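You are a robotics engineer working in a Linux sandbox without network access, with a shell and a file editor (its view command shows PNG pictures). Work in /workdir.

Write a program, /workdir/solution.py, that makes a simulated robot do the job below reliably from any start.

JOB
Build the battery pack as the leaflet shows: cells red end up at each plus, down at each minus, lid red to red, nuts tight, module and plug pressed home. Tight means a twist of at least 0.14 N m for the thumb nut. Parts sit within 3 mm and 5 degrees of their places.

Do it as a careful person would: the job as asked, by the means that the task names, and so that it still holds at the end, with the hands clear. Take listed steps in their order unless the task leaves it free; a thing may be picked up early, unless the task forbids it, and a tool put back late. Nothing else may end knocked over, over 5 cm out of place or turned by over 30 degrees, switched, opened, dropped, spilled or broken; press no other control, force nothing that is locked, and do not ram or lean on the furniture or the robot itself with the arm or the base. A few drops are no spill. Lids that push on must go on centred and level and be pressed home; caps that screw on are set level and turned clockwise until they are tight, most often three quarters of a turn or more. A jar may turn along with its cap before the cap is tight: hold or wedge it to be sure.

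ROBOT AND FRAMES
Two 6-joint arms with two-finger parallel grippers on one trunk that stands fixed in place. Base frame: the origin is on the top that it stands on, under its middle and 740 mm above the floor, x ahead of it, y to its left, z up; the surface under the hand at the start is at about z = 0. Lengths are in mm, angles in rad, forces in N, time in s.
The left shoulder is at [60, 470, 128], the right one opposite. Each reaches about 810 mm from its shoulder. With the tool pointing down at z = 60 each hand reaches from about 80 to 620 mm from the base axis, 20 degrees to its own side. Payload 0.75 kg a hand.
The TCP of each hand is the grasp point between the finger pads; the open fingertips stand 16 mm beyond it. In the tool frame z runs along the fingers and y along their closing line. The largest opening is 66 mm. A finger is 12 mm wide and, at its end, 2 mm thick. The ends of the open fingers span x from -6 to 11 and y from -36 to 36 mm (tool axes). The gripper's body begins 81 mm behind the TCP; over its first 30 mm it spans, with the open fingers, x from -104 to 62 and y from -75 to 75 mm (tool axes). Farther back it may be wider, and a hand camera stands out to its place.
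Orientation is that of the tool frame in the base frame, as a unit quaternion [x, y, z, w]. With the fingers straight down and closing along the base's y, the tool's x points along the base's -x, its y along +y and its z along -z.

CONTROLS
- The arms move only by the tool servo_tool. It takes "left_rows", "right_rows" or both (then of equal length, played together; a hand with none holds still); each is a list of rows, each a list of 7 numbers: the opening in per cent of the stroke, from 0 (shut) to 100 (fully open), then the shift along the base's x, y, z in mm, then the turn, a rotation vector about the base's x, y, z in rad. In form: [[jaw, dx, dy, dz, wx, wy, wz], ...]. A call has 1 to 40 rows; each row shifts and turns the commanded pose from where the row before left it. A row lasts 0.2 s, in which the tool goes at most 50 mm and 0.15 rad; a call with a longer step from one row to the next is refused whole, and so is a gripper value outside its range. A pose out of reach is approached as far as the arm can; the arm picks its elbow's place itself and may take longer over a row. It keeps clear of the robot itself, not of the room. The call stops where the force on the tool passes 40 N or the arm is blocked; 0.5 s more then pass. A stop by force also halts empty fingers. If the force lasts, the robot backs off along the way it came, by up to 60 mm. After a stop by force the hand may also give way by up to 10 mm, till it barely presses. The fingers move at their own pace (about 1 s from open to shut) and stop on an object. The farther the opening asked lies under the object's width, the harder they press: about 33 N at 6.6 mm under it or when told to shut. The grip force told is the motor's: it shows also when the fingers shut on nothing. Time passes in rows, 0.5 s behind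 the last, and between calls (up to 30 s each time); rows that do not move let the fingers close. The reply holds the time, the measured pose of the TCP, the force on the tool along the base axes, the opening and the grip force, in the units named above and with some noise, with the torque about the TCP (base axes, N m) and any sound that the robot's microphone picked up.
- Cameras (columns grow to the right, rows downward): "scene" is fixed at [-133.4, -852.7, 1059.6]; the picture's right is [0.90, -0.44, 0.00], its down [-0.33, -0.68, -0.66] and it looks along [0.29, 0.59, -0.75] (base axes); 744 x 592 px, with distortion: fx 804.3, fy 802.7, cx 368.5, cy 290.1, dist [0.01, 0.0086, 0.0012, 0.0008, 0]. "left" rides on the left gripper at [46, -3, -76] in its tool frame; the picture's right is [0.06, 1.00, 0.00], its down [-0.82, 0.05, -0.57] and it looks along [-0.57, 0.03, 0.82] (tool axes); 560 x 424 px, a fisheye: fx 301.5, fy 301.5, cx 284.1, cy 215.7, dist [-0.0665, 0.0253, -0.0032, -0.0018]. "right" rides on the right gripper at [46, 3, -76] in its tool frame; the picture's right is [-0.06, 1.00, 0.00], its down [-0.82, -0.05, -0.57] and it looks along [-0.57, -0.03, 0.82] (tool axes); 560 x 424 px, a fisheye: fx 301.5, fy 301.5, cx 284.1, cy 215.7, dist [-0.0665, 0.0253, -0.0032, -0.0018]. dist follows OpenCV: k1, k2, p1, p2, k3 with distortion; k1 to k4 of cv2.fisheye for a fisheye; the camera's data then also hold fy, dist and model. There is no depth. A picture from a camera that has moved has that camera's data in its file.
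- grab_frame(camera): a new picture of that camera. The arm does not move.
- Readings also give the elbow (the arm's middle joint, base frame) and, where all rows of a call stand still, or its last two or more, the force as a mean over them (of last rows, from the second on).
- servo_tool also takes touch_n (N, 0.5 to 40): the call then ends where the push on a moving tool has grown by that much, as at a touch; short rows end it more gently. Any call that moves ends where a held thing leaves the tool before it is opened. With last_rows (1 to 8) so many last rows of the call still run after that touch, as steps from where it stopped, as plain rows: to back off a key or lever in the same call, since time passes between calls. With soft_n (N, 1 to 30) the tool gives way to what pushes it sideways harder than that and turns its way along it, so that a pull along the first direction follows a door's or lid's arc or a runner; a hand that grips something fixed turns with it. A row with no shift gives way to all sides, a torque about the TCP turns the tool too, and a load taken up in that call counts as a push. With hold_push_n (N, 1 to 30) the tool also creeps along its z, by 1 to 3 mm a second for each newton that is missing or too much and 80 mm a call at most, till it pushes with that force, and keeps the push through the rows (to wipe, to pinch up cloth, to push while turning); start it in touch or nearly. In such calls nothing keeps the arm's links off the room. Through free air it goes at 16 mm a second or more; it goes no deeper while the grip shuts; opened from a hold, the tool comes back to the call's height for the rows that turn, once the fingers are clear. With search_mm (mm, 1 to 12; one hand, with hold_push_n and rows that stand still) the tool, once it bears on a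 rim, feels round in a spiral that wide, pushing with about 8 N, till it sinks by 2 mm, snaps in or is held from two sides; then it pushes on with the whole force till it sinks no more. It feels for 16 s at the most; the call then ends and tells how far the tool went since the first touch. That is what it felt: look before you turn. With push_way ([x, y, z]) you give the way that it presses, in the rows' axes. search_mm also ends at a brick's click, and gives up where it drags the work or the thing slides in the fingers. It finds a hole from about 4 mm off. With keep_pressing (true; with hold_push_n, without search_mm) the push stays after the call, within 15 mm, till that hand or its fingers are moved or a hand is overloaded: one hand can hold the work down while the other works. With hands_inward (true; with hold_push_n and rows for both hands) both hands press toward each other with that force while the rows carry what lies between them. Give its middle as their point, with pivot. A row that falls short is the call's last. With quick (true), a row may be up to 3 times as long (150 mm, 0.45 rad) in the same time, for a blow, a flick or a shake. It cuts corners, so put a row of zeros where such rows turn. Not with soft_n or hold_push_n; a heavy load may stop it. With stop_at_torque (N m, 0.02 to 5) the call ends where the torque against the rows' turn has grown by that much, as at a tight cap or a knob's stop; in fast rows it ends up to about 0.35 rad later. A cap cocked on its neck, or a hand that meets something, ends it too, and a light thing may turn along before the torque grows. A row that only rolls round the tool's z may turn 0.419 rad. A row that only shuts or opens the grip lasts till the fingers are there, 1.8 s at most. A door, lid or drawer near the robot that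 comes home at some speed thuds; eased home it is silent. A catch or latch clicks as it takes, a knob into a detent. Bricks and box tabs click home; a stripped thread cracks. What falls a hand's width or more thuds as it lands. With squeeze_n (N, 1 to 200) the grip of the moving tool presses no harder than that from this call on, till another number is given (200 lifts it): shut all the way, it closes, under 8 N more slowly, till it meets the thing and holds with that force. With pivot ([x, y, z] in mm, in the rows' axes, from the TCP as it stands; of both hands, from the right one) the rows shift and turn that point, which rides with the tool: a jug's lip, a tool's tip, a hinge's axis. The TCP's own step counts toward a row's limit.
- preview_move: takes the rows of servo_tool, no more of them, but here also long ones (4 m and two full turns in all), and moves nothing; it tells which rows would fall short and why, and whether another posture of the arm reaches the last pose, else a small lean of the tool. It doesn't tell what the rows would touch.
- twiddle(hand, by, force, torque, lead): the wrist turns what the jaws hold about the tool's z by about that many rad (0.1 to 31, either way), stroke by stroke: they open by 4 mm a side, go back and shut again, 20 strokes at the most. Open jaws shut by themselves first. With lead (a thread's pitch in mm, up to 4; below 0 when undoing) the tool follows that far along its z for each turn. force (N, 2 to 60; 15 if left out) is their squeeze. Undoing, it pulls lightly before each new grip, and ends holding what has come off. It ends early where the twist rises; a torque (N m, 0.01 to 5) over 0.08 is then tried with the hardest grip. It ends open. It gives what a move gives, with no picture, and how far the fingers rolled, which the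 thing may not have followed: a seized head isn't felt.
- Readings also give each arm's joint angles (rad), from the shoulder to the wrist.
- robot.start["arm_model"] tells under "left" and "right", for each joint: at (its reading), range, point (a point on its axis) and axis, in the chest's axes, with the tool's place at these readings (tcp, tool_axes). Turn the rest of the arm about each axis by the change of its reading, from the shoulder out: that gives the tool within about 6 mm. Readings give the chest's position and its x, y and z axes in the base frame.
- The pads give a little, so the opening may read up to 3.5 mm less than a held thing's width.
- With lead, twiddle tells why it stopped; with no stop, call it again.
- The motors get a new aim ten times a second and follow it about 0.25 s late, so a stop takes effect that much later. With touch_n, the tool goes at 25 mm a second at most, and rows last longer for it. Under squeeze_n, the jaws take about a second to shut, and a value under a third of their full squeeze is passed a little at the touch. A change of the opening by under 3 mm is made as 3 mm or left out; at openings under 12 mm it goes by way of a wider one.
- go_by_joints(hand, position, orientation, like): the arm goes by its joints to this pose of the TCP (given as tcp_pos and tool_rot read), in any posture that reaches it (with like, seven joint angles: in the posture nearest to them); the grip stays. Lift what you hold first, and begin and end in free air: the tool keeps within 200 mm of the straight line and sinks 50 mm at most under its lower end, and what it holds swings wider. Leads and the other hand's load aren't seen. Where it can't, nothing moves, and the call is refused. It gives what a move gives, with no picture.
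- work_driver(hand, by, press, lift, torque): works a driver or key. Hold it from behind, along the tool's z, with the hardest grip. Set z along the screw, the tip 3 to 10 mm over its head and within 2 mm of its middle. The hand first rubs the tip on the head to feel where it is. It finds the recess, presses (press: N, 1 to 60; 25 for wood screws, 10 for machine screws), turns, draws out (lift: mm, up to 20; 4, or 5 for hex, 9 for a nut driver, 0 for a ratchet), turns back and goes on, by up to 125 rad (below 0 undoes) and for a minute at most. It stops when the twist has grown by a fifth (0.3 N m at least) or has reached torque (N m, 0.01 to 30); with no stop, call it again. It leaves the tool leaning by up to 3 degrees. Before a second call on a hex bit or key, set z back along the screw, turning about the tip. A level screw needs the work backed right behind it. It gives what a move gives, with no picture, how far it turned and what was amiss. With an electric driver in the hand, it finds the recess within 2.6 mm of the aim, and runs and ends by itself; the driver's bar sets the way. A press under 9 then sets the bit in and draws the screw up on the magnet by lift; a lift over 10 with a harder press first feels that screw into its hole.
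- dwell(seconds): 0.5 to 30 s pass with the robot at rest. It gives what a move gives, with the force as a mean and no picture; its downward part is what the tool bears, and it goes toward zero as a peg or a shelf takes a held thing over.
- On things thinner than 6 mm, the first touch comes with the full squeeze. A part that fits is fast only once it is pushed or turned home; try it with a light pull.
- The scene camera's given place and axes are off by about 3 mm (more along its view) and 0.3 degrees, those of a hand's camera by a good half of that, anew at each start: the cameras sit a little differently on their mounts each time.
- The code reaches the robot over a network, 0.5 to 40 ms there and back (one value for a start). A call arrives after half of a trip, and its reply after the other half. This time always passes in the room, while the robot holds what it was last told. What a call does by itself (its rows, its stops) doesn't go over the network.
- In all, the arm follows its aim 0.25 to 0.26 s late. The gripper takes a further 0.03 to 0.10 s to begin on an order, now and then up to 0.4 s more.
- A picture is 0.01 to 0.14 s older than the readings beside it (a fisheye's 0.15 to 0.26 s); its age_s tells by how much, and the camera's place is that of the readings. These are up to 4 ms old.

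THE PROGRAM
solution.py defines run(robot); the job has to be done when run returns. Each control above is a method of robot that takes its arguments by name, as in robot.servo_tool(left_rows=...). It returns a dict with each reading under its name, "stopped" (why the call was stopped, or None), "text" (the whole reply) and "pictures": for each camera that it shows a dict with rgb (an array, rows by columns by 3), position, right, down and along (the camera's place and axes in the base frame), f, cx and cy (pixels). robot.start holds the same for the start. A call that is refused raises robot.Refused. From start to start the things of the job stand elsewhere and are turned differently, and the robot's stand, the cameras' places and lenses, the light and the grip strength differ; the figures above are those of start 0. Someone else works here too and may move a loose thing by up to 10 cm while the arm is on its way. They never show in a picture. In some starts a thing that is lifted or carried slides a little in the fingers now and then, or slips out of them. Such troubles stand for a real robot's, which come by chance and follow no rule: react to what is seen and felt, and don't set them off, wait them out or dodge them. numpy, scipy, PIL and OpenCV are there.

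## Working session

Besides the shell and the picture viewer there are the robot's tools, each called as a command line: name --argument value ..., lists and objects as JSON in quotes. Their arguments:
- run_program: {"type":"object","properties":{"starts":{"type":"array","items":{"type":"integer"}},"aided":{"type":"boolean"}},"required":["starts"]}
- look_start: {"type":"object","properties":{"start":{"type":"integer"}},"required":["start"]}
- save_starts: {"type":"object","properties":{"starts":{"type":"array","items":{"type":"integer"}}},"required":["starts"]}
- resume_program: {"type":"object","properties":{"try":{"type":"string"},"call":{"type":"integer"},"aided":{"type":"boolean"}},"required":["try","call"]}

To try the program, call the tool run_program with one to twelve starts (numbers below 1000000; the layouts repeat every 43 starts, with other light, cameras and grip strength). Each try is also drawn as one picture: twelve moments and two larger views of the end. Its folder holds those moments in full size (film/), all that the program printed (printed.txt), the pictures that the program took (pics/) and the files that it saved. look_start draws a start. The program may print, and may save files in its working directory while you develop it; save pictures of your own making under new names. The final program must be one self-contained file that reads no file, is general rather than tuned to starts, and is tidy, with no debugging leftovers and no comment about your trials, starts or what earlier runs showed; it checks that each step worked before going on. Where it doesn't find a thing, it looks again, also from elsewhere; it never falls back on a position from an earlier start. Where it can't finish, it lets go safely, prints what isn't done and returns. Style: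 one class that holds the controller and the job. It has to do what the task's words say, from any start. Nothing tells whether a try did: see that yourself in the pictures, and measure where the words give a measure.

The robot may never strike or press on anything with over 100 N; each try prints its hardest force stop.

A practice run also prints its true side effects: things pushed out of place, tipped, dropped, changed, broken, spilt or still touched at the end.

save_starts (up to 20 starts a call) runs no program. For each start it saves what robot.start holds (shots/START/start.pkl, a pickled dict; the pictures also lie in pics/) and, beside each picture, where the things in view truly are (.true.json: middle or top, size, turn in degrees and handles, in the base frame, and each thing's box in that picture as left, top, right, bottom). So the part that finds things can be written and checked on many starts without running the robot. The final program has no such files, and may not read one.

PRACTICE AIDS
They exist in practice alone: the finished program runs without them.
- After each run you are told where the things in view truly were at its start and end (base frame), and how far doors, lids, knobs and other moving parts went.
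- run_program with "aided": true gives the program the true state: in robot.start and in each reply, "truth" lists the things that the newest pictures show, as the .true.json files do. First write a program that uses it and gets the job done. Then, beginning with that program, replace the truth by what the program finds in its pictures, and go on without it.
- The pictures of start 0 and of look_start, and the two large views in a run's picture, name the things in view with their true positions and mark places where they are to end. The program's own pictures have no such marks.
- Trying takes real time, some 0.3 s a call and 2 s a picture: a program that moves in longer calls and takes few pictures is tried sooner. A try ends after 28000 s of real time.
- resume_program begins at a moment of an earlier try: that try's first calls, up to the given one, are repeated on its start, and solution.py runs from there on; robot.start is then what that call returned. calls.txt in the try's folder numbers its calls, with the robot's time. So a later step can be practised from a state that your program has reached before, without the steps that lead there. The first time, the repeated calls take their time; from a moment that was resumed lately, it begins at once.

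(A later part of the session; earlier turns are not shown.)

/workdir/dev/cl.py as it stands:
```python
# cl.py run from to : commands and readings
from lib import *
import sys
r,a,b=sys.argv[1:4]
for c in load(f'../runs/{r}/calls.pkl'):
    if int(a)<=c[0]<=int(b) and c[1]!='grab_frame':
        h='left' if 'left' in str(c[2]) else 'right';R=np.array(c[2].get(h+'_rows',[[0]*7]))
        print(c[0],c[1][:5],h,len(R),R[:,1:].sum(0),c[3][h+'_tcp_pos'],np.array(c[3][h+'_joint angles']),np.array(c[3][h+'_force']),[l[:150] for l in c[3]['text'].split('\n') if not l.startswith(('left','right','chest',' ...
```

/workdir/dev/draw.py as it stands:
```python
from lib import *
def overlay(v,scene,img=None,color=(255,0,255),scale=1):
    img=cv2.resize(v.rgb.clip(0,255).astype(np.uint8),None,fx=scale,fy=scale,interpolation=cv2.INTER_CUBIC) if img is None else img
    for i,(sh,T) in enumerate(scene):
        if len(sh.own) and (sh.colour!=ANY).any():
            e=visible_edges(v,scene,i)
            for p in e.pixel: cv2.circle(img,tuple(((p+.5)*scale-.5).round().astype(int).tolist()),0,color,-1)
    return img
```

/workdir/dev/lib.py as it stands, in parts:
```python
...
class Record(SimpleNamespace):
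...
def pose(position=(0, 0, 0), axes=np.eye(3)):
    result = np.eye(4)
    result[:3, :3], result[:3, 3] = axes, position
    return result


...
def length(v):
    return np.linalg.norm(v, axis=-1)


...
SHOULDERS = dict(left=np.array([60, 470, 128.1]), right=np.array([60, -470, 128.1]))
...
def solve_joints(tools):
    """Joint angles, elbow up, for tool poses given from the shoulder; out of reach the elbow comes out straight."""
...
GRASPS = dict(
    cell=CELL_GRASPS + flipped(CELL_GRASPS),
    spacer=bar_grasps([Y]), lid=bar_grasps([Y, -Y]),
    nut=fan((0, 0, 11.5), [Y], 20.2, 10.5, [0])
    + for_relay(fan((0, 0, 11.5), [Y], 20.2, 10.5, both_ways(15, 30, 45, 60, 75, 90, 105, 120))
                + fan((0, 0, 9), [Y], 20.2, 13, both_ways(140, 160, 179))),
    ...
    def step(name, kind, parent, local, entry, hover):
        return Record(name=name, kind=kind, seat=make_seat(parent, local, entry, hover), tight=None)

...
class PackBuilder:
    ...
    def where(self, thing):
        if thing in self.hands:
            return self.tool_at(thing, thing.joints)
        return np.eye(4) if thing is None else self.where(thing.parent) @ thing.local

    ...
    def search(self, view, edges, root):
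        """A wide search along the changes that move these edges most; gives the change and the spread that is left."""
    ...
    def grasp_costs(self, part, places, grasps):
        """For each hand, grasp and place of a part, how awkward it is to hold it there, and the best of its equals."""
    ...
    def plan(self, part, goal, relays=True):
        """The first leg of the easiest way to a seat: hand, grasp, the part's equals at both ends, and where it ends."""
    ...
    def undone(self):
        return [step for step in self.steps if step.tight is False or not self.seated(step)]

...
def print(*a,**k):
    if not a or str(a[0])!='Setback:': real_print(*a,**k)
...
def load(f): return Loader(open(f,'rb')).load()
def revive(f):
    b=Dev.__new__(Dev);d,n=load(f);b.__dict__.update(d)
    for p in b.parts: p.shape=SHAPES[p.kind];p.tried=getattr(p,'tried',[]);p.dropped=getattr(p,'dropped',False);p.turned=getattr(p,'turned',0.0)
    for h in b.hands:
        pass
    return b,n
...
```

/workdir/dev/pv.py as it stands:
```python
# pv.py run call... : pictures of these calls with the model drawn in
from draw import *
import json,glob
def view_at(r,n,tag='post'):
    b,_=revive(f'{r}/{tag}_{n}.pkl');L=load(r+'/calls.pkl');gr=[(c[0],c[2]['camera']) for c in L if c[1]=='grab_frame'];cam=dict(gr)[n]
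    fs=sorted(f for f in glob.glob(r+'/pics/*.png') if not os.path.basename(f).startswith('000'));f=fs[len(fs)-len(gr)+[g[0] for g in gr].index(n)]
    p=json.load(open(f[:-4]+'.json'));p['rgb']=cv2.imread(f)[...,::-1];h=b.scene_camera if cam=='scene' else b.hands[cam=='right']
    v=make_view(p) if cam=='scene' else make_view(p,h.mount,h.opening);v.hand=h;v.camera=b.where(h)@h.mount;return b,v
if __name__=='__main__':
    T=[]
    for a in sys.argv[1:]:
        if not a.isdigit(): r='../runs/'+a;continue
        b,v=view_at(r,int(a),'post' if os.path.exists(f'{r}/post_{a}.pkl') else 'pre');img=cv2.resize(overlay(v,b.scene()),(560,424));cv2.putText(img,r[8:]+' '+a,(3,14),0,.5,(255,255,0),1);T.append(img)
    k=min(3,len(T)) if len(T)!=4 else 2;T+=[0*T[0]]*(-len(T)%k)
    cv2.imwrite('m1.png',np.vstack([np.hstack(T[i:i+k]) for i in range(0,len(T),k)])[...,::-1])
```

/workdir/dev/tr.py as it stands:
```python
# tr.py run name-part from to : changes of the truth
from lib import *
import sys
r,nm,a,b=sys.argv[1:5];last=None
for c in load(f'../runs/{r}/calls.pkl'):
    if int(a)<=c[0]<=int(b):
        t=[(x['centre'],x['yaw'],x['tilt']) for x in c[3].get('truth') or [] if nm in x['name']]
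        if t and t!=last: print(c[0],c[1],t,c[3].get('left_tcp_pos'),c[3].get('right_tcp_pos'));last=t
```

View /workdir/dev/m1.png

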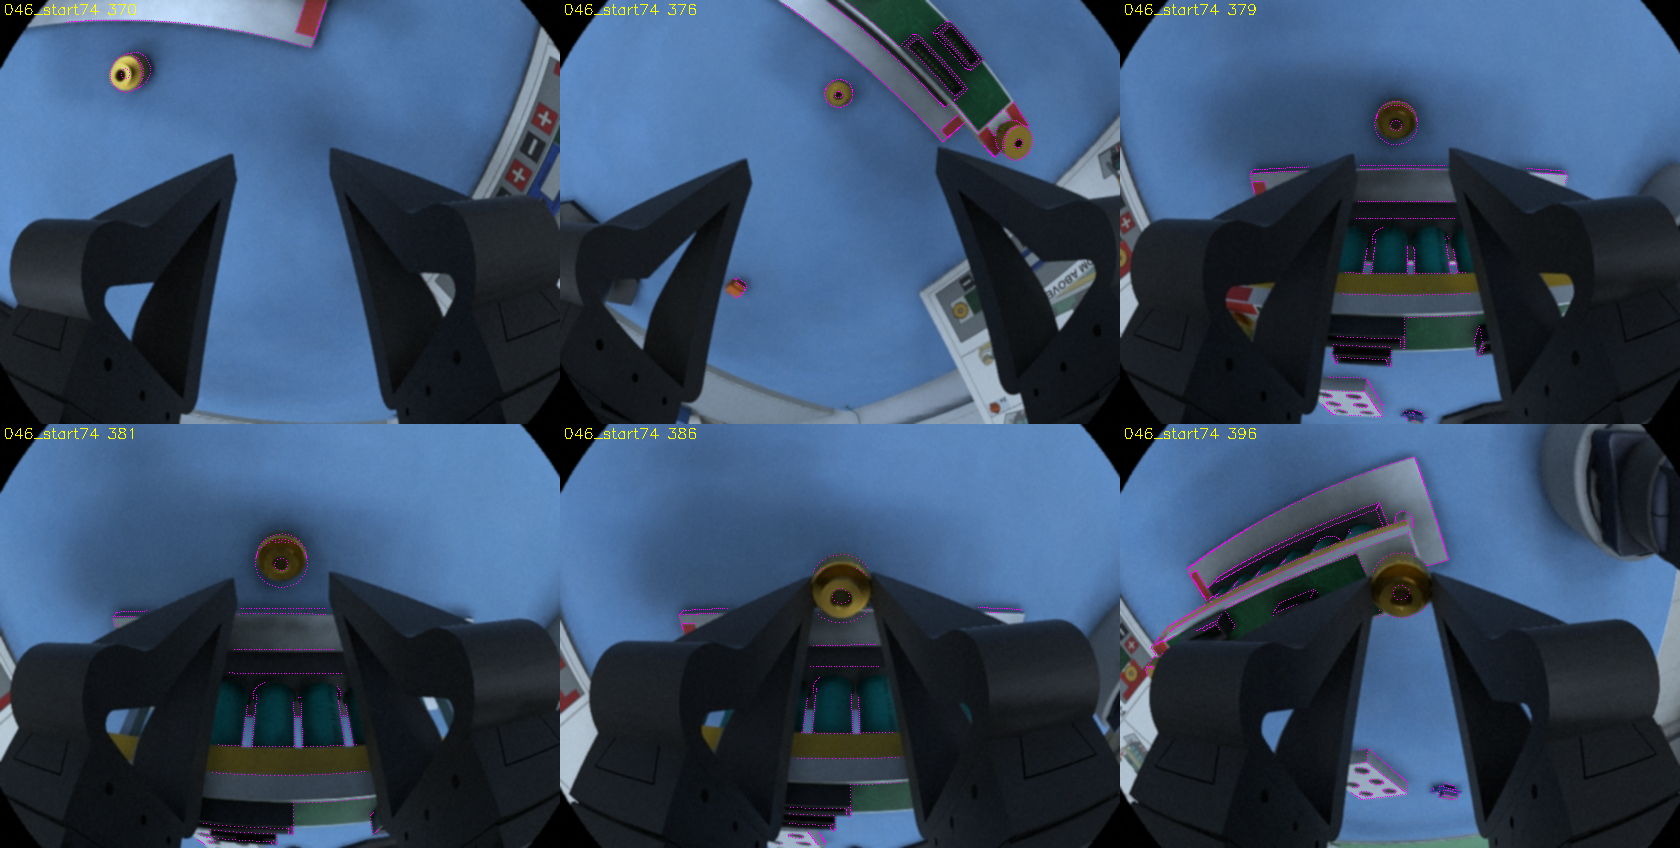

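```bash
cd /workdir/dev; export OMP_NUM_THREADS=1; awk '$1>=518 && $1<=556' ../runs/046_start74/log.txt | grep -v "seen cr0\|go_by" | cut -c1-160; python tr.py 046_start74 nut 536 552 | cut -c1-200 | head; python pv.py 046_start74 542 545 548 550
```

```text
518   nudge [-0.3 -0.3 -1. ] F [1. 5. 0.] w 19.5
519   nudge [-1.4  0.   0.3] F [0. 6. 0.] w 19.5
521    fit r 0.1mm 0.01deg cr0:0.93 st1:0.97 sp8:0.81 li9:0.71 nu10:0.72 nu11:0.94 mo12:0.33 0.3s
521   seen nu10 0.72 0.60 2706
521   thread False  [3.9 4.1]
521 SETBACK the nut doesn't go into its place
524 == checkpoint set on thumb nut 2
524   choose nu10 right -1.0 0.07 direct
526    fit r 0.3mm 0.06deg cr0:0.89 st1:0.99 sp8:0.48 li9:0.50 nu10:0.71 nu11:0.86 mo12:0.33 0.3s
526   seen nu10 0.71 0.59 2702
528    fit r 0.2mm 0.03deg cr0:0.85 st1:0.98 sp8:0.56 li9:0.50 nu10:0.67 nu11:0.84 mo12:0.38 0.3s
528   seen nu10 0.67 0.61 2699
530   nudge [0.3 0.1 0.1] F [1. 5. 0.] w 19.5
531   nudge [ 1.  -1.  -0.7] F [ 1.  4. -0.] w 19.5
533    fit r 0.2mm 0.06deg cr0:0.92 st1:0.99 sp8:0.80 li9:0.68 nu10:0.74 nu11:1.00 mo12:0.30 0.3s
533   seen nu10 0.74 0.59 2702
533   thread False  [1.1 4.6]
535    fit r 0.1mm 0.04deg cr0:0.87 st1:0.98 sp8:0.60 li9:0.53 nu10:0.67 nu11:0.87 mo12:0.33 0.3s
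535   seen nu10 0.67 0.61 2698
537   nudge [-0.5  1.1 -0.4] F [0. 1. 2.] w 19.5
538   nudge [ 0.  -0.2 -0.6] F [0. 2. 1.] w 19.5
539   nudge [0.4 0.3 2.4] F [-2.  1.  1.] w 19.5
541    fit r 0.2mm 0.05deg cr0:0.92 st1:0.96 sp8:0.72 li9:0.53 nu10:0.75 nu11:0.85 mo12:0.35 0.2s
541   seen nu10 0.75 0.60 2699
542   thread True lower True [2.4 3.8]
543 ! servo_tool ['heard: thud'] None
545    fit r 0.5mm 0.22deg cr0:0.56 st1:0.80 sp8:0.75 li9:0.46 nu10:0.10 0.1s
545   seen nu10 0.10 0.14 1555 NOT [-30.  12. -88.]
545    fit r 0.2mm 0.03deg cr0:0.55 st1:0.80 sp8:0.75 li9:0.45 nu10:0.11 0.1s
545   seen nu10 0.11 0.14 1551 NOT [-30.  12. -88.]
545    fit r 0.3mm 0.04deg cr0:0.58 st1:0.78 sp8:0.67 li9:0.58 nu10:0.57 0.1s
545   try_out nu10 tilt 0 0.57 [([114.0, 16.0, 10.0], 90)]
545    fit r 1.6mm 0.04deg cr0:0.57 st1:0.78 sp8:0.67 li9:0.58 nu10:0.46 0.1s
545   try_out nu10 tilt 60 0.46 [([114.0, 16.0, 10.0], 90)]
545    fit r 0.5mm 0.03deg cr0:0.55 st1:0.78 sp8:0.67 li9:0.58 nu10:0.69 0.1s
545   try_out nu10 tilt 90 0.69 [([114.0, 16.0, 10.0], 90)]
545    fit r 0.9mm 0.04deg cr0:0.57 st1:0.78 sp8:0.78 li9:0.57 nu10:0.56 0.1s
545   try_out nu10 tilt 180 0.56 [([114.0, 16.0, 10.0], 90)]
545   spot r nu10 True 0.88 [105.  16.  10.] [ 1. -0. -0.]
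545    fit r 0.2mm 0.02deg cr0:0.55 st1:0.78 sp8:0.67 li9:0.58 nu10:0.68 0.1s
545 SETBACK the nut is not where it was
547 == checkpoint set on thumb nut 2
551    fit l 0.8mm 0.21deg cr0:0.48 ce2:0.81 sp8:0.62 li9:0.56 pl13:0.93 0.2s
551    fit l 0.1mm 0.02deg cr0:0.48 ce2:0.81 sp8:0.72 li9:0.53 nu10:0.03 pl13:0.93 0.2s
551   seen nu10 0.03 0.07 1255 NOT [-30.  13. -88.]
551    fit l 2.1mm 0.05deg cr0:0.51 ce2:0.81 sp8:0.72 li9:0.57 nu10:0.38 pl13:0.93 0.2s
551   try_out nu10 tilt 0 0.38 [([114.0, 16.0, 10.0], 90)]
551    fit l 4.7mm 0.10deg cr0:0.51 ce2:0.81 sp8:0.72 li9:0.54 nu10:0.47 pl13:0.93 0.2s
551   try_out nu10 tilt 60 0.47 [([114.0, 16.0, 10.0], 90)]
551    fit l 3.1mm 0.08deg cr0:0.51 ce2:0.81 sp8:0.72 li9:0.58 nu10:0.31 pl13:0.93 0.2s
551   try_out nu10 tilt 90 0.31 [([114.0, 16.0, 10.0], 90)]
551    fit l 2.1mm 0.06deg cr0:0.51 ce2:0.81 sp8:0.72 li9:0.56 nu10:0.36 pl13:0.93 0.2s
551   try_out nu10 tilt 180 0.36 [([114.0, 16.0, 10.0], 90)]
551   spot l nu10 True 0.71 [107.  19.   6.] [ 1. -2.  0.]
551    fit l 3.2mm 0.03deg cr0:0.51 ce2:0.81 sp8:0.72 li9:0.57 nu10:0.48 pl13:0.93 0.3s
551 == checkpoint set on thumb nut 2
551 SETBACK no way to bring the nut to its place
554 == checkpoint set on thumb nut 2
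554 SETBACK no way to bring the nut to its place
536 servo_tool [([143.0, 5.0, 108.0], -141.0, 178), ([302.0, 2.0, 93.0], -166.0, 0)] [317.9, 472.4, 246.6] [145.4, 10.8, 118.9]
537 servo_tool [([143.0, 6.0, 106.0], -141.0, 178), ([302.0, 2.0, 93.0], -166.0, 0)] [317.9, 472.4, 246.6] [145.6, 11.4, 116.8]
538 servo_tool [([143.0, 5.0, 106.0], -141.0, 178), ([302.0, 2.0, 93.0], -166.0, 0)] [317.9, 472.4, 246.6] [146.1, 10.2, 116.6]
539 servo_tool [([144.0, 5.0, 105.0], -141.0, 178), ([302.0, 2.0, 93.0], -166.0, 0)] [317.9, 472.4, 246.7] [146.5, 10.6, 115.1]
540 servo_tool [([143.0, 4.0, 103.0], -141.0, 178), ([302.0, 2.0, 93.0], -166.0, 0)] [317.9, 472.4, 246.7] [146.3, 9.9, 113.1]
542 servo_tool [([142.0, 2.0, 99.0], 180.0, 178), ([302.0, 2.0, 93.0], -166.0, 0)] [317.9, 472.4, 246.7] [147.2, 6.5, 109.5]
543 servo_tool [([114.0, 16.0, 10.0], -87.0, 90), ([302.0, 2.0, 93.0], -166.0, 0)] [317.9, 472.4, 246.7] [146.8, 6.5, 109.4]Traceback (most recent call last):
  File "/workdir/dev/pv.py", line 13, in <module>
    b,v=view_at(r,int(a),'post' if os.path.exists(f'{r}/post_{a}.pkl') else 'pre');img=cv2.resize(overlay(v,b.scene()),(560,424));cv2.putText(img,r[8:]+' '+a,(3,14),0,.5,(255,255,0),1);T.append(img)
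        ~~~~~~~^^^^^^^^^^^^^^^^^^^^^^^^^^^^^^^^^^^^^^^^^^^^^^^^^^^^^^^^^^^^^^^^^^^
  File "/workdir/dev/pv.py", line 5, in view_at
    b,_=revive(f'{r}/{tag}_{n}.pkl');L=load(r+'/calls.pkl');gr=[(c[0],c[2]['camera']) for c in L if c[1]=='grab_frame'];cam=dict(gr)[n]
        ~~~~~~^^^^^^^^^^^^^^^^^^^^^^
  File "/workdir/dev/lib.py", line 2011, in revive
    b=Dev.__new__(Dev);d,n=load(f);b.__dict__.update(d)
                           ~~~~^^^
  File "/workdir/dev/lib.py", line 2009, in load
    def load(f): return Loader(open(f,'rb')).load()
                               ~~~~^^^^^^^^
FileNotFoundError: [Errno 2] No such file or directory: '../runs/046_start74/pre_542.pkl'
```

```bash
cd /workdir/dev; export OMP_NUM_THREADS=1; awk '$1>=622 && $1<=636' ../runs/046_start59/log.txt | grep -v "seen cr0\|go_by" | cut -c1-160;  python tr.py 046_start59 plug 622 650 | cut -c1-200 | head -20; echo; awk '$1>=376 && $1<=390' ../runs/046_start60/log.txt | grep -v "go_by" | cut -c1-160
```

```text
622   nudge [-0.2  0.4  0.4] F [2. 4. 1.] w 17.8
623   nudge [0.3 0.4 1.4] F [1. 3. 1.] w 17.8
625    fit r 0.2mm 0.06deg cr0:0.84 st1:0.62 ce2:1.00 ce3:1.00 ce4:0.94 ce5:0.88 ce6:0.88 sp8:0.90 li9:0.80 nu10:0.76 nu11:0.43 mo12:0.68 pl13:0.60 0.3s
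625   seen pl13 0.60 0.85 3020
625    fit r 0.0mm 0.00deg cr0:0.84 st1:0.62 ce2:1.00 ce3:1.00 ce4:0.94 ce5:0.88 ce6:0.88 sp8:0.90 li9:0.79 nu10:0.76 nu11:0.43 mo12:0.67 pl13:0.60 0.3s
625   seen pl13 0.60 0.85 3031
625    fit r 0.0mm 0.00deg cr0:0.84 st1:0.62 ce2:1.00 ce3:1.00 ce4:0.94 ce5:0.88 ce6:0.88 sp8:0.90 li9:0.80 nu10:0.77 nu11:0.43 mo12:0.68 pl13:0.60 0.3s
625   seen pl13 0.60 0.85 3048
625    fit r 0.0mm 0.00deg cr0:0.84 st1:0.62 ce2:1.00 ce3:1.00 ce4:0.94 ce5:0.88 ce6:0.88 sp8:0.90 li9:0.79 nu10:0.76 nu11:0.43 mo12:0.68 pl13:0.60 0.5s
625   seen pl13 0.60 0.85 3048
625   seen li9 0.79 0.84 21890
625    push 15 [273.92 172.34  94.61] F [1. 1. 8.] w 17.8
626    push 20 [273.   170.27  93.54] F [-2. -4. 14.] w 17.8
627    push 25 [272.98 170.2   93.65] F [ 1.  1. 17.] w 17.8
628    push 30 [272.88 169.76  93.35] F [ 2.  0. 20.] w 17.8
629    push 36 [272.85 167.55  91.97] F [ 1. -3. 23.] w 17.8
630    push 42 [272.6  160.47  79.82] F [-1. -5. 25.] w 18.1
631    push 15 [272.37 156.94  75.18] F [ 3.  2. 29.] w 17.8
632    push 0 [272.27 156.94  75.08] F [ 2.  5. 13.] w 17.8
634    fit r 0.2mm 0.09deg cr0:0.47 st1:0.89 ce2:0.46 ce3:0.83 ce4:0.96 ce5:0.78 ce6:0.82 sp8:0.90 li9:0.67 nu10:0.50 nu11:0.33 mo12:0.64 0.3s
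634   seen pl13 0.00 0.25 2750 NOT [ 3. -4.  8.]
634    fit r 0.0mm 0.00deg cr0:0.48 st1:0.89 ce2:0.46 ce3:0.83 ce4:0.96 ce5:0.78 ce6:0.82 sp8:0.91 li9:0.67 nu10:0.50 nu11:0.33 mo12:0.63 pl13:0.09 0.3s
634   seen pl13 0.09 0.25 2728 NOT [ 3. -4.  8.]
634    fit r 0.0mm 0.00deg cr0:0.47 st1:0.88 ce2:0.46 ce3:0.81 ce4:0.96 ce5:0.78 ce6:0.82 sp8:0.91 li9:0.67 nu10:0.46 nu11:0.32 mo12:0.64 pl13:0.07 0.3s
634   seen pl13 0.07 0.29 2319 NOT [ 3. -4.  7.]
634    fit r 0.0mm 0.00deg cr0:0.47 st1:0.89 ce2:0.46 ce3:0.83 ce4:0.96 ce5:0.78 ce6:0.80 sp8:0.90 li9:0.68 nu10:0.50 nu11:0.32 mo12:0.63 pl13:0.11 0.5s
634   seen pl13 0.11 0.37 2405 NOT [ 3. -7.  4.]
634 SETBACK the plug sits askew in the fingers
622 servo_tool [([276.0, 170.0, 112.0], -179.0, 2)] [313.9, 469.3, 237.0] [271.9, 163.3, 118.1]
623 servo_tool [([277.0, 170.0, 111.0], -179.0, 3)] [313.9, 469.3, 237.0] [272.1, 163.2, 116.6]
624 servo_tool [([276.0, 170.0, 110.0], -179.0, 3)] [313.9, 469.3, 237.0] [272.1, 162.8, 115.7]
626 servo_tool [([277.0, 170.0, 110.0], -179.0, 3)] [313.9, 469.3, 237.0] [272.2, 162.8, 115.7]
628 servo_tool [([276.0, 169.0, 110.0], -179.0, 4)] [313.9, 469.3, 237.0] [272.1, 162.3, 115.5]
629 servo_tool [([276.0, 167.0, 109.0], -179.0, 11)] [313.9, 469.3, 237.0] [272.5, 160.2, 114.1]
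630 servo_tool [([277.0, 159.0, 103.0], -176.0, 45)] [313.9, 469.4, 237.0] [272.8, 153.7, 102.1]
631 servo_tool [([277.0, 155.0, 100.0], -176.0, 70)] [313.9, 469.4, 237.0] [273.0, 150.5, 97.5]
633 servo_tool [([277.0, 155.0, 101.0], -176.0, 70)] [313.9, 469.4, 237.0] [273.1, 150.7, 97.8]
636 servo_tool [([277.0, 155.0, 138.0], -176.0, 70)] [313.8, 469.5, 237.2] [273.9, 150.9, 135.3]
637 go_by_joints [([277.0, 156.0, 139.0], -176.0, 71)] [313.8, 469.5, 237.2] [273.9, 151.4, 136.2]
638 servo_tool [([278.0, 168.0, 149.0], -178.0, 70)] [313.9, 469.5, 237.3] [275.1, 163.9, 145.9]
640 go_by_joints [([278.0, 169.0, 149.0], -178.0, 70)] [313.9, 469.5, 237.3] [275.0, 164.1, 146.2]
641 go_by_joints [([277.0, 168.0, 149.0], -178.0, 70)] [313.9, 469.5, 237.3] [273.9, 163.9, 145.6]
642 servo_tool [([278.0, 168.0, 147.0], -178.0, 70)] [313.9, 469.6, 237.4] [274.5, 163.0, 144.2]
644 go_by_joints [([277.0, 168.0, 148.0], -178.0, 70)] [313.9, 469.6, 237.4] [274.3, 163.1, 144.5]
645 servo_tool [([277.0, 169.0, 186.0], -178.0, 70)] [314.0, 469.6, 237.5] [274.7, 164.5, 182.5]
647 servo_tool [([300.0, -1.0, 61.0], -178.0, 70)] [314.0, 469.6, 237.6] [295.3, -4.7, 60.3]
648 servo_tool [([304.0, -3.0, 21.0], -179.0, 70)] [314.0, 469.6, 237.6] [298.4, -6.0, 20.7]
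649 servo_tool [([301.0, -6.0, 6.0], 179.0, 90)] [314.0, 469.6, 237.6] [298.2, -6.2, 20.3]

376   roll 0.20 T 0.08 F [ 0. -2.  4.] w 18.9 [(93.0, -26.0)]
377   roll 0.20 T 0.06 F [ 0. -0.  3.] w 18.9 [(93.0, -37.0)]
378   roll 0.20 T 0.08 F [-0. -0.  4.] w 18.9 [(93.0, -49.0)]
379   roll 0.20 T 0.11 F [-0.  0.  3.] w 18.9 [(93.0, -60.0)]
380   roll 0.20 T 0.13 F [ 1. -1.  4.] w 18.9 [(93.0, -72.0)]
381   roll 0.20 T 0.15 F [ 0. -1.  0.] w 18.9 [(93.0, -83.0)]
382   roll 0.20 T 0.16 F [ 1. -1. -1.] w 18.9 [(93.0, -92.0)]
383   roll 0.20 T 0.18 F [ 3. -4.  0.] w 19.4 [(93.0, -93.0)]
384   roll 0.20 T 0.14 F [ 4. -4.  2.] w 18.9 [(93.0, -94.0)]
385   roll 0.20 T 0.10 F [ 2. -4. -1.] w 17.6 [(93.0, -92.0)]
385   pull 0.12
388    fit l 0.3mm 0.14deg cr0:0.01 st1:0.97 li9:0.02 0.2s
388   seen cr0 0.01 0.33 4330 NOT [ 20. -15.   5.]
388    fit l 0.2mm 0.07deg cr0:0.17 st1:0.97 0.3s
388   seen cr0 0.17 0.34 4325 NOT [ 20. -14.   5.]
388   spot l cr0 False 0.45
388    fit l 0.2mm 0.07deg st1:0.97 0.0s
388 SETBACK the cradle is not where it was
```

```bash
cd /workdir/dev; export OMP_NUM_THREADS=1; cat > t4.py <<'E'
import sys,glob,re
import numpy as np,collections
G=collections.defaultdict(list)
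for d in sorted(sum([glob.glob('../runs/%s_*'%r) for r in sys.argv[1:]],[])):
    L=open(d+'/log.txt').read().split('\n')
    for i,l in enumerate(L):
        if ' choose ' in l:
            p=l.split()[2];S=[]
            for m in L[i+1:]:
                if 'set_jaw' in m or 'checkpoint' in m: break
                if ' seen '+p in m: S.append(m.split())
            if 'set_jaw' in m and len(S)>=2: G[p[:2]].append((float(S[-2][3]),float(S[-1][3]),float(S[-1][4]),d[-11:],S[-1][0]))
for k,v in G.items():
    print(k,len(v),np.percentile([x[1] for x in v],[0,3,10,50]),sorted(v,key=lambda x:max(x[:2]))[:5])
E
python t4.py 040 041 046
```

```text
ce 233 [0.51   0.5696 0.63   0.79  ] [(0.59, 0.61, 0.68, '041_start48', '120'), (0.65, 0.65, 0.61, '040_start51', '124'), (0.65, 0.62, 0.63, '046_start59', '90'), (0.56, 0.65, 0.78, '046_start60', '77'), (0.66, 0.65, 0.87, '040_start80', '69')]
sp 38 [0.67   0.7233 0.785  0.87  ] [(0.75, 0.75, 0.97, '046_start68', '189'), (0.81, 0.72, 0.98, '046_start59', '189'), (0.84, 0.85, 0.97, '041_start50', '182'), (0.86, 0.67, 0.96, '040_start84', '254'), (0.8, 0.87, 0.91, '046_start70', '220')]
li 38 [0.62   0.6233 0.67   0.705 ] [(0.59, 0.62, 0.81, '041_start50', '212'), (0.63, 0.62, 0.85, '046_start69', '243'), (0.6, 0.65, 0.83, '041_start48', '358'), (0.63, 0.67, 0.83, '040_start51', '271'), (0.61, 0.67, 0.82, '041_start45', '237')]
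nu 83 [0.38  0.403 0.702 0.91 ] [(0.33, 0.38, 0.7, '041_start46', '465'), (0.37, 0.38, 0.83, '046_start59', '255'), (0.52, 0.38, 0.58, '046_start74', '381'), (0.53, 0.51, 0.87, '046_start60', '457'), (0.41, 0.54, 0.83, '040_start61', '382')]
mo 42 [0.66  0.68  0.713 0.81 ] [(0.7, 0.68, 0.84, '040_start62', '502'), (0.7, 0.66, 0.88, '040_start71', '589'), (0.7, 0.71, 0.85, '040_start55', '535'), (0.74, 0.74, 0.86, '041_start44', '603'), (0.78, 0.68, 0.9, '046_start59', '531')]
pl 51 [0.71  0.735 0.79  0.87 ] [(0.71, 0.71, 0.99, '041_start49', '543'), (0.73, 0.73, 0.99, '046_start66', '622'), (0.71, 0.76, 0.99, '040_start67', '661'), (0.77, 0.74, 0.99, '040_start62', '541'), (0.74, 0.77, 0.98, '046_start72', '604')]
```

```bash
cd /workdir/dev; export OMP_NUM_THREADS=1; cat > t5.py <<'E'
# sudden moves of the cradle, and lateral drift in presses
from lib import *
import glob,sys,re
for d in sorted(sum([glob.glob('../runs/%s_*'%r) for r in sys.argv[1:]],[])):
    L=load(d+'/calls.pkl');last=None;out=[];log={}
    for l in open(d+'/log.txt'):
        w=l.split()
        if w[0].isdigit() and w[1] in('roll','nudge','set_jaw','push','thread','release'): log[int(w[0])]=w[1]
    for c in L:
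        cr=[t for t in c[3].get('truth') or [] if 'cradle' in t['name']]
        if cr:
            p=np.array(cr[0]['centre'][:2])
            if last is not None and length(p-last)>4.5: out.append((c[0],log.get(c[0],'<'+log.get(c[0]-1,'')),int(length(p-last))))
            last=p
    T=open(d+'/log.txt').read();dr=[];P=[]
    for l in T.split('\n'):
        if ' push ' in l: P.append(np.array(re.search(r'\[(.*?)\]',l)[1].split(),float))
        if ' press ' in l and 'checkpoint' not in l or 'SETBACK' in l:
            if P: dr.append((l.split()[2][0],round(max(length((p-P[0])[:2]) for p in P),1)))
            P=[]
    print(d[-11:],out,[f'{a}{b}' for a,b in dr])
E
python t5.py 040 041 046
```

```text
040_start43 [] ['T1.1', 'T1.2']
040_start51 [] ['T2.1', 'T1.3']
040_start55 [] ['T1.4', 'T1.5']
040_start58 [] ['T2.3', 'T0.5']
040_start61 [] ['T1.1', 'F5.8', 'T1.8']
040_start62 [] ['T1.5', 'T1.7']
040_start67 [] ['T0.9', 'T1.3']
040_start71 [] ['T1.2', 'T0.9']
040_start80 [] ['T1.5', 'T0.6']
040_start81 [] ['T2.4', 'T0.8']
040_start82 [] ['T1.8', 'T1.6']
040_start84 [] ['T3.2', 'T2.2']
041_start44 [] ['T0.9', 'T1.5']
041_start45 [] ['T1.1', 'T0.6']
041_start46 [] []
041_start47 [] ['T2.5', 'T2.4']
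041_start48 [] ['T0.3', 'T2.8']
041_start49 [] ['T1.2', 'T1.9']
041_start50 [] []
041_start52 [] ['T1.5', 'T2.3']
041_start53 [] ['T1.7', 'T1.7']
041_start54 [(338, '<', 7)] ['T0.4', 'T0.9']
041_start56 [] ['T2.6', 'T1.5']
041_start57 [] ['T1.6', 'T0.5']
046_start59 [] ['T2.3', 't15.5', 'T2.6']
046_start60 [(387, '<', 24), (389, '<', 9)] ['T1.9', 'T2.8']
046_start63 [] ['T1.2', 'T2.7']
046_start64 [] ['T1.6', 'T1.3']
046_start65 [] ['T0.4', 'T2.0']
046_start66 [] ['T2.2', 'T0.2']
046_start68 [] ['T0.4', 'T2.2']
046_start69 [] ['T2.4', 'T2.3']
046_start70 [] ['T1.5', 'T1.0']
046_start72 [] ['T2.3', 'T1.3']
046_start73 [(454, 'roll', 10)] ['T0.5', 'T1.3']
046_start74 [] []
```

```bash
cd /workdir/dev; export OMP_NUM_THREADS=1; python cl.py ../runs/046_start60 384 390; python tr.py 046_start60 cradle 380 392 | cut -c1-200;  python cl.py ../runs/041_start54 335 339; python tr.py 041_start54 cradle 333 340 | cut -c1-200; awk '$1>=450 && $1<=458' ../runs/046_start73/log.txt | cut -c1-150; python tr.py 046_start73 cradle 450 460 | cut -c1-200; python pv.py 046_start60 372 388
```

```text
384 servo left 5 [-0.01  0.01 -0.01  0.   -0.01 -0.2 ] [290.9, 166.0, 107.2] [ 0.92  0.12  0.    1.83  0.    1.15 -2.49] [ 3.7 -4.1  1.7] []
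385 servo left 5 [-0.02  0.02 -0.02  0.   -0.01 -0.2 ] [290.2, 165.5, 107.3] [ 0.92  0.12  0.    1.83  0.    1.15 -2.7 ] [ 1.9 -4.1 -0.6] []
386 servo left 2 [0. 0. 0. 0. 0. 0.] [290.7, 165.2, 107.0] [ 0.92  0.12  0.    1.83 -0.    1.15 -2.7 ] [ 0.9 -0.9  0. ] []
387 servo left 37 [ 2.79 -1.53  2.55 -0.16  0.2   4.93] [285.8, 163.1, 110.0] [0.93 0.12 0.   1.82 0.02 1.17 2.21] [-3.   0.3  1. ] []
389 servo left 10 [-2.77  0.45 46.2  -0.01 -0.01 -0.  ] [286.6, 166.2, 146.6] [0.92 0.09 0.   1.74 0.01 1.3  2.22] [ 0.9 -0.1 -1.9] []
390 go_by left 1 [0 0 0 0 0 0] [287.5, 166.5, 146.6] [0.92 0.09 0.   1.74 0.01 1.3  2.22] [-0.4 -0.8 -0.1] []
380 servo_tool [([293.0, 91.0, 45.0], -88.0, 0)] [288.6, 167.4, 106.6] [311.3, -470.5, 238.4]
383 servo_tool [([293.0, 91.0, 46.0], -88.0, 0)] [290.1, 167.0, 106.8] [311.3, -470.5, 238.4]
384 servo_tool [([292.0, 91.0, 46.0], -88.0, 1)] [290.9, 166.0, 107.2] [311.3, -470.5, 238.4]
385 servo_tool [([292.0, 92.0, 46.0], -87.0, 1)] [290.2, 165.5, 107.3] [311.3, -470.5, 238.4]
386 servo_tool [([292.0, 93.0, 45.0], -86.0, 0)] [290.7, 165.2, 107.0] [311.3, -470.5, 238.4]
387 servo_tool [([310.0, 76.0, 51.0], -89.0, 11)] [285.8, 163.1, 110.0] [311.3, -470.5, 238.4]
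389 servo_tool [([301.0, 76.0, 45.0], -89.0, 0)] [286.6, 166.2, 146.6] [311.3, -470.5, 238.4]
335 servo left 2 [0. 0. 0. 0. 0. 0.] [240.4, -29.3, 102.4] [ 1.23  0.65  0.    1.03 -0.02  1.45  2.3 ] [ 2.9 -6.6  0.9] []
336 servo left 17 [ -0.27   2.05 -14.15   0.15  -0.1   -3.98] [241.1, -28.7, 101.5] [ 1.23  0.64  0.    1.04 -0.02  1.43 -1.68] [-0.2 -1.1  3.3] []
337 servo left 2 [0. 0. 0. 0. 0. 0.] [240.0, -27.3, 98.7] [ 1.23  0.64  0.    1.04 -0.02  1.44 -1.68] [-0.3  3.2 -0.1] []
338 servo left 32 [ 1.33 -1.01  5.34 -0.13  0.1   4.11] [242.4, -26.2, 101.1] [ 1.23  0.65  0.    1.02 -0.03  1.47  2.43] [-0.9  2.1 -0.4] []
333 servo_tool [([168.0, -28.0, 45.0], -176.0, 0)] [241.8, -30.1, 107.4] [310.2, -471.5, 240.5]
338 servo_tool [([170.0, -35.0, 45.0], 180.0, 0)] [242.4, -26.2, 101.1] [310.2, -471.5, 240.5]
450   nudge [ 2.9 -0.9 -0.1] F [2. 4. 0.] w 32.5
451   nudge [ 2.3 -2.1 -1.7] F [3. 5. 1.] w 32.5
452   nudge [ 2.1 -2.1  5.2] F [-3. -4. -2.] w 32.5
453   set_jaw F [3. 2. 0.] w 18.8
454   roll 5.02 T 0.10 F [ 1. -1. -0.] w 18.8 [(96.0, 13.0), (93.0, -109.0)]
457    fit r 0.3mm 0.17deg cr0:0.12 st1:0.94 sp8:0.03 li9:0.06 nu10:0.13 nu11:0.05 mo12:0.59 0.5s
457   seen cr0 0.12 0.63 8616 NOT [ 9. -7. -0.]
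457    fit r 1.0mm 0.15deg cr0:0.80 st1:0.96 sp8:0.89 li9:0.54 nu10:0.70 nu11:0.85 mo12:0.57 0.7s
457   seen cr0 0.80 0.97 7531
457   seen nu10 0.70 0.85 3417
458   nudge [-3.4  2.6  4.2] F [-4. -4. -1.] w 31.9
450 servo_tool [([290.0, -46.0, 45.0], 20.0, 0)] [310.7, 470.3, 240.1] [369.9, -21.5, 110.9]
454 servo_tool [([297.0, -54.0, 45.0], 26.0, 0)] [310.7, 470.3, 240.1] [369.3, -17.5, 115.7]Traceback (most recent call last):
  File "/workdir/dev/pv.py", line 13, in <module>
    b,v=view_at(r,int(a),'post' if os.path.exists(f'{r}/post_{a}.pkl') else 'pre');img=cv2.resize(overlay(v,b.scene()),(560,424));cv2.putText(img,r[8:]+' '+a,(3,14),0,.5,(255,255,0),1);T.append(img)
        ~~~~~~~^^^^^^^^^^^^^^^^^^^^^^^^^^^^^^^^^^^^^^^^^^^^^^^^^^^^^^^^^^^^^^^^^^^
  File "/workdir/dev/pv.py", line 5, in view_at
    b,_=revive(f'{r}/{tag}_{n}.pkl');L=load(r+'/calls.pkl');gr=[(c[0],c[2]['camera']) for c in L if c[1]=='grab_frame'];cam=dict(gr)[n]
        ~~~~~~^^^^^^^^^^^^^^^^^^^^^^
  File "/workdir/dev/lib.py", line 2011, in revive
    b=Dev.__new__(Dev);d,n=load(f);b.__dict__.update(d)
                           ~~~~^^^
  File "/workdir/dev/lib.py", line 2009, in load
    def load(f): return Loader(open(f,'rb')).load()
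                               ~~~~^^^^^^^^
FileNotFoundError: [Errno 2] No such file or directory: '../runs/046_start60/pre_372.pkl'
```

```bash
cd /workdir/dev; export OMP_NUM_THREADS=1; cat > t6.py <<'E'
from lib import *
import glob,sys,re
R=[]
for d in sorted(sum([glob.glob('../runs/%s_*'%r) for r in sys.argv[1:]],[])):
    L={c[0]:c for c in load(d+'/calls.pkl')};step='';k=0;prev=-9
    for l in open(d+'/log.txt'):
        w=l.split()
        if 'checkpoint' in l: step=l
        if len(w)>2 and w[1]=='nudge' and 'tighten' in step:
            n=int(w[0]);k=k+1 if n==prev+1 else 0;prev=n
            m=np.array(re.search(r'\[(.*?)\]',l)[1].split(),float);h='left' if 'left_rows' in L[n][2] else 'right'
            q=solve_joints(pose(L[n][3][h+'_tcp_pos']-SHOULDERS[h],Rotation.from_quat(L[n][3][h+'_tool_rot']).as_matrix()))
            R.append((d[-11:],step.split()[-1],h,q[2],length(m[:2]),abs(m[2]),k))
import collections
G=collections.defaultdict(list)
for r in R: G[r[:3]].append(r[3:])
rows=sorted([(np.mean([x[0] for x in v]),k,len(v),np.mean([x[1] for x in v]),np.mean([x[2] for x in v])) for k,v in G.items()])
for i in range(0,len(rows),6):
    s=rows[i:i+6];print('elbow %.2f-%.2f'%(s[0][0],s[-1][0]),'n',[r[2] for r in s],'xy',[round(r[3],1) for r in s],'z',[round(r[4],1) for r in s])
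E
python t6.py 040 041 046 | sed 's/np.float64//g'
```

```text
elbow 0.84-0.98 n [17, 27, 25, 23, 16, 13] xy [(0.7), (1.4), (1.0), (1.2), (0.9), (1.0)] z [(1.9), (2.2), (1.2), (1.3), (1.3), (1.0)]
elbow 0.99-1.05 n [17, 23, 28, 20, 24, 27] xy [(1.0), (1.1), (1.1), (0.8), (1.3), (0.9)] z [(1.7), (1.2), (3.0), (1.1), (2.9), (2.1)]
elbow 1.06-1.16 n [37, 20, 22, 18, 31, 20] xy [(1.1), (0.8), (1.0), (1.2), (1.2), (1.0)] z [(2.8), (1.3), (1.6), (1.3), (1.8), (1.3)]
elbow 1.17-1.32 n [22, 18, 40, 23, 14, 20] xy [(1.1), (1.1), (1.2), (0.8), (0.9), (1.0)] z [(0.7), (1.3), (1.0), (0.6), (1.3), (0.9)]
elbow 1.35-1.45 n [19, 17, 15, 30, 13, 12] xy [(0.9), (1.1), (1.0), (0.9), (0.9), (0.7)] z [(1.3), (1.3), (0.7), (0.9), (0.9), (1.0)]
elbow 1.46-1.53 n [19, 17, 1, 17, 17, 16] xy [(1.4), (1.1), (0.7), (0.8), (0.7), (1.1)] z [(1.9), (0.7), (0.4), (0.9), (1.1), (1.0)]
elbow 1.53-1.59 n [18, 21, 24, 11, 32, 21] xy [(1.2), (0.9), (1.4), (0.8), (1.4), (1.3)] z [(0.9), (0.9), (1.1), (1.2), (1.3), (1.5)]
elbow 1.60-1.64 n [11, 25, 18, 8, 23, 23] xy [(0.7), (1.1), (1.0), (0.8), (1.4), (1.1)] z [(0.6), (1.1), (0.8), (0.8), (1.2), (1.2)]
elbow 1.64-1.68 n [11, 12, 25, 12, 6, 15] xy [(0.9), (1.3), (1.4), (0.9), (0.8), (0.9)] z [(0.6), (1.0), (1.5), (0.7), (0.5), (1.0)]
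elbow 1.71-1.77 n [7, 14, 14, 19, 16, 13] xy [(0.8), (1.1), (1.0), (1.0), (1.0), (0.9)] z [(0.4), (0.9), (0.6), (0.7), (0.7), (0.6)]
elbow 1.81-1.96 n [22, 15, 10, 19, 18, 12] xy [(1.5), (1.1), (0.8), (1.2), (0.9), (0.9)] z [(0.9), (0.9), (0.6), (0.6), (0.4), (0.6)]
elbow 2.04-2.15 n [9, 13, 12, 11] xy [(1.0), (0.8), (0.8), (1.0)] z [(0.6), (0.7), (1.0), (0.4)]
```

```bash
cd /workdir/dev; export OMP_NUM_THREADS=1; python pv.py 046_start74 545 551; cat > t7.py <<'E'
from lib import *
for n in (545,551):
    b,_=revive(f'../runs/046_start74/post_{n}.pkl');p=b.parts[10];print(b.where(p).round(2))
    c,_=b.grasp_costs(p,[b.where(p)],GRASPS['nut']);print(c[:,:,0].round(1))
    l=b.plan(p,b.undone()[0].seat);print(l.cost)
E
python t7.py
```

```text
[[ -0.    -0.05   1.   105.01]
 [ -0.     1.     0.05  15.83]
 [ -1.     0.    -0.    10.16]
 [  0.     0.     0.     1.  ]]
[[inf inf inf inf inf inf inf inf inf inf inf inf inf inf inf inf inf inf inf inf inf inf inf]
 [inf inf inf inf inf inf inf inf inf inf inf inf inf inf inf inf inf inf inf inf inf inf inf]]
inf
[[  0.5   -0.31   0.81 105.27]
 [ -0.05   0.92   0.38  11.72]
 [ -0.87  -0.23   0.44   6.68]
 [  0.     0.     0.     1.  ]]
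[[inf inf inf inf inf inf inf inf inf inf inf inf inf inf inf inf inf inf inf inf inf inf inf]
 [inf inf inf inf inf inf inf inf inf inf inf inf inf inf inf inf inf inf inf inf inf inf inf]]
inf
```

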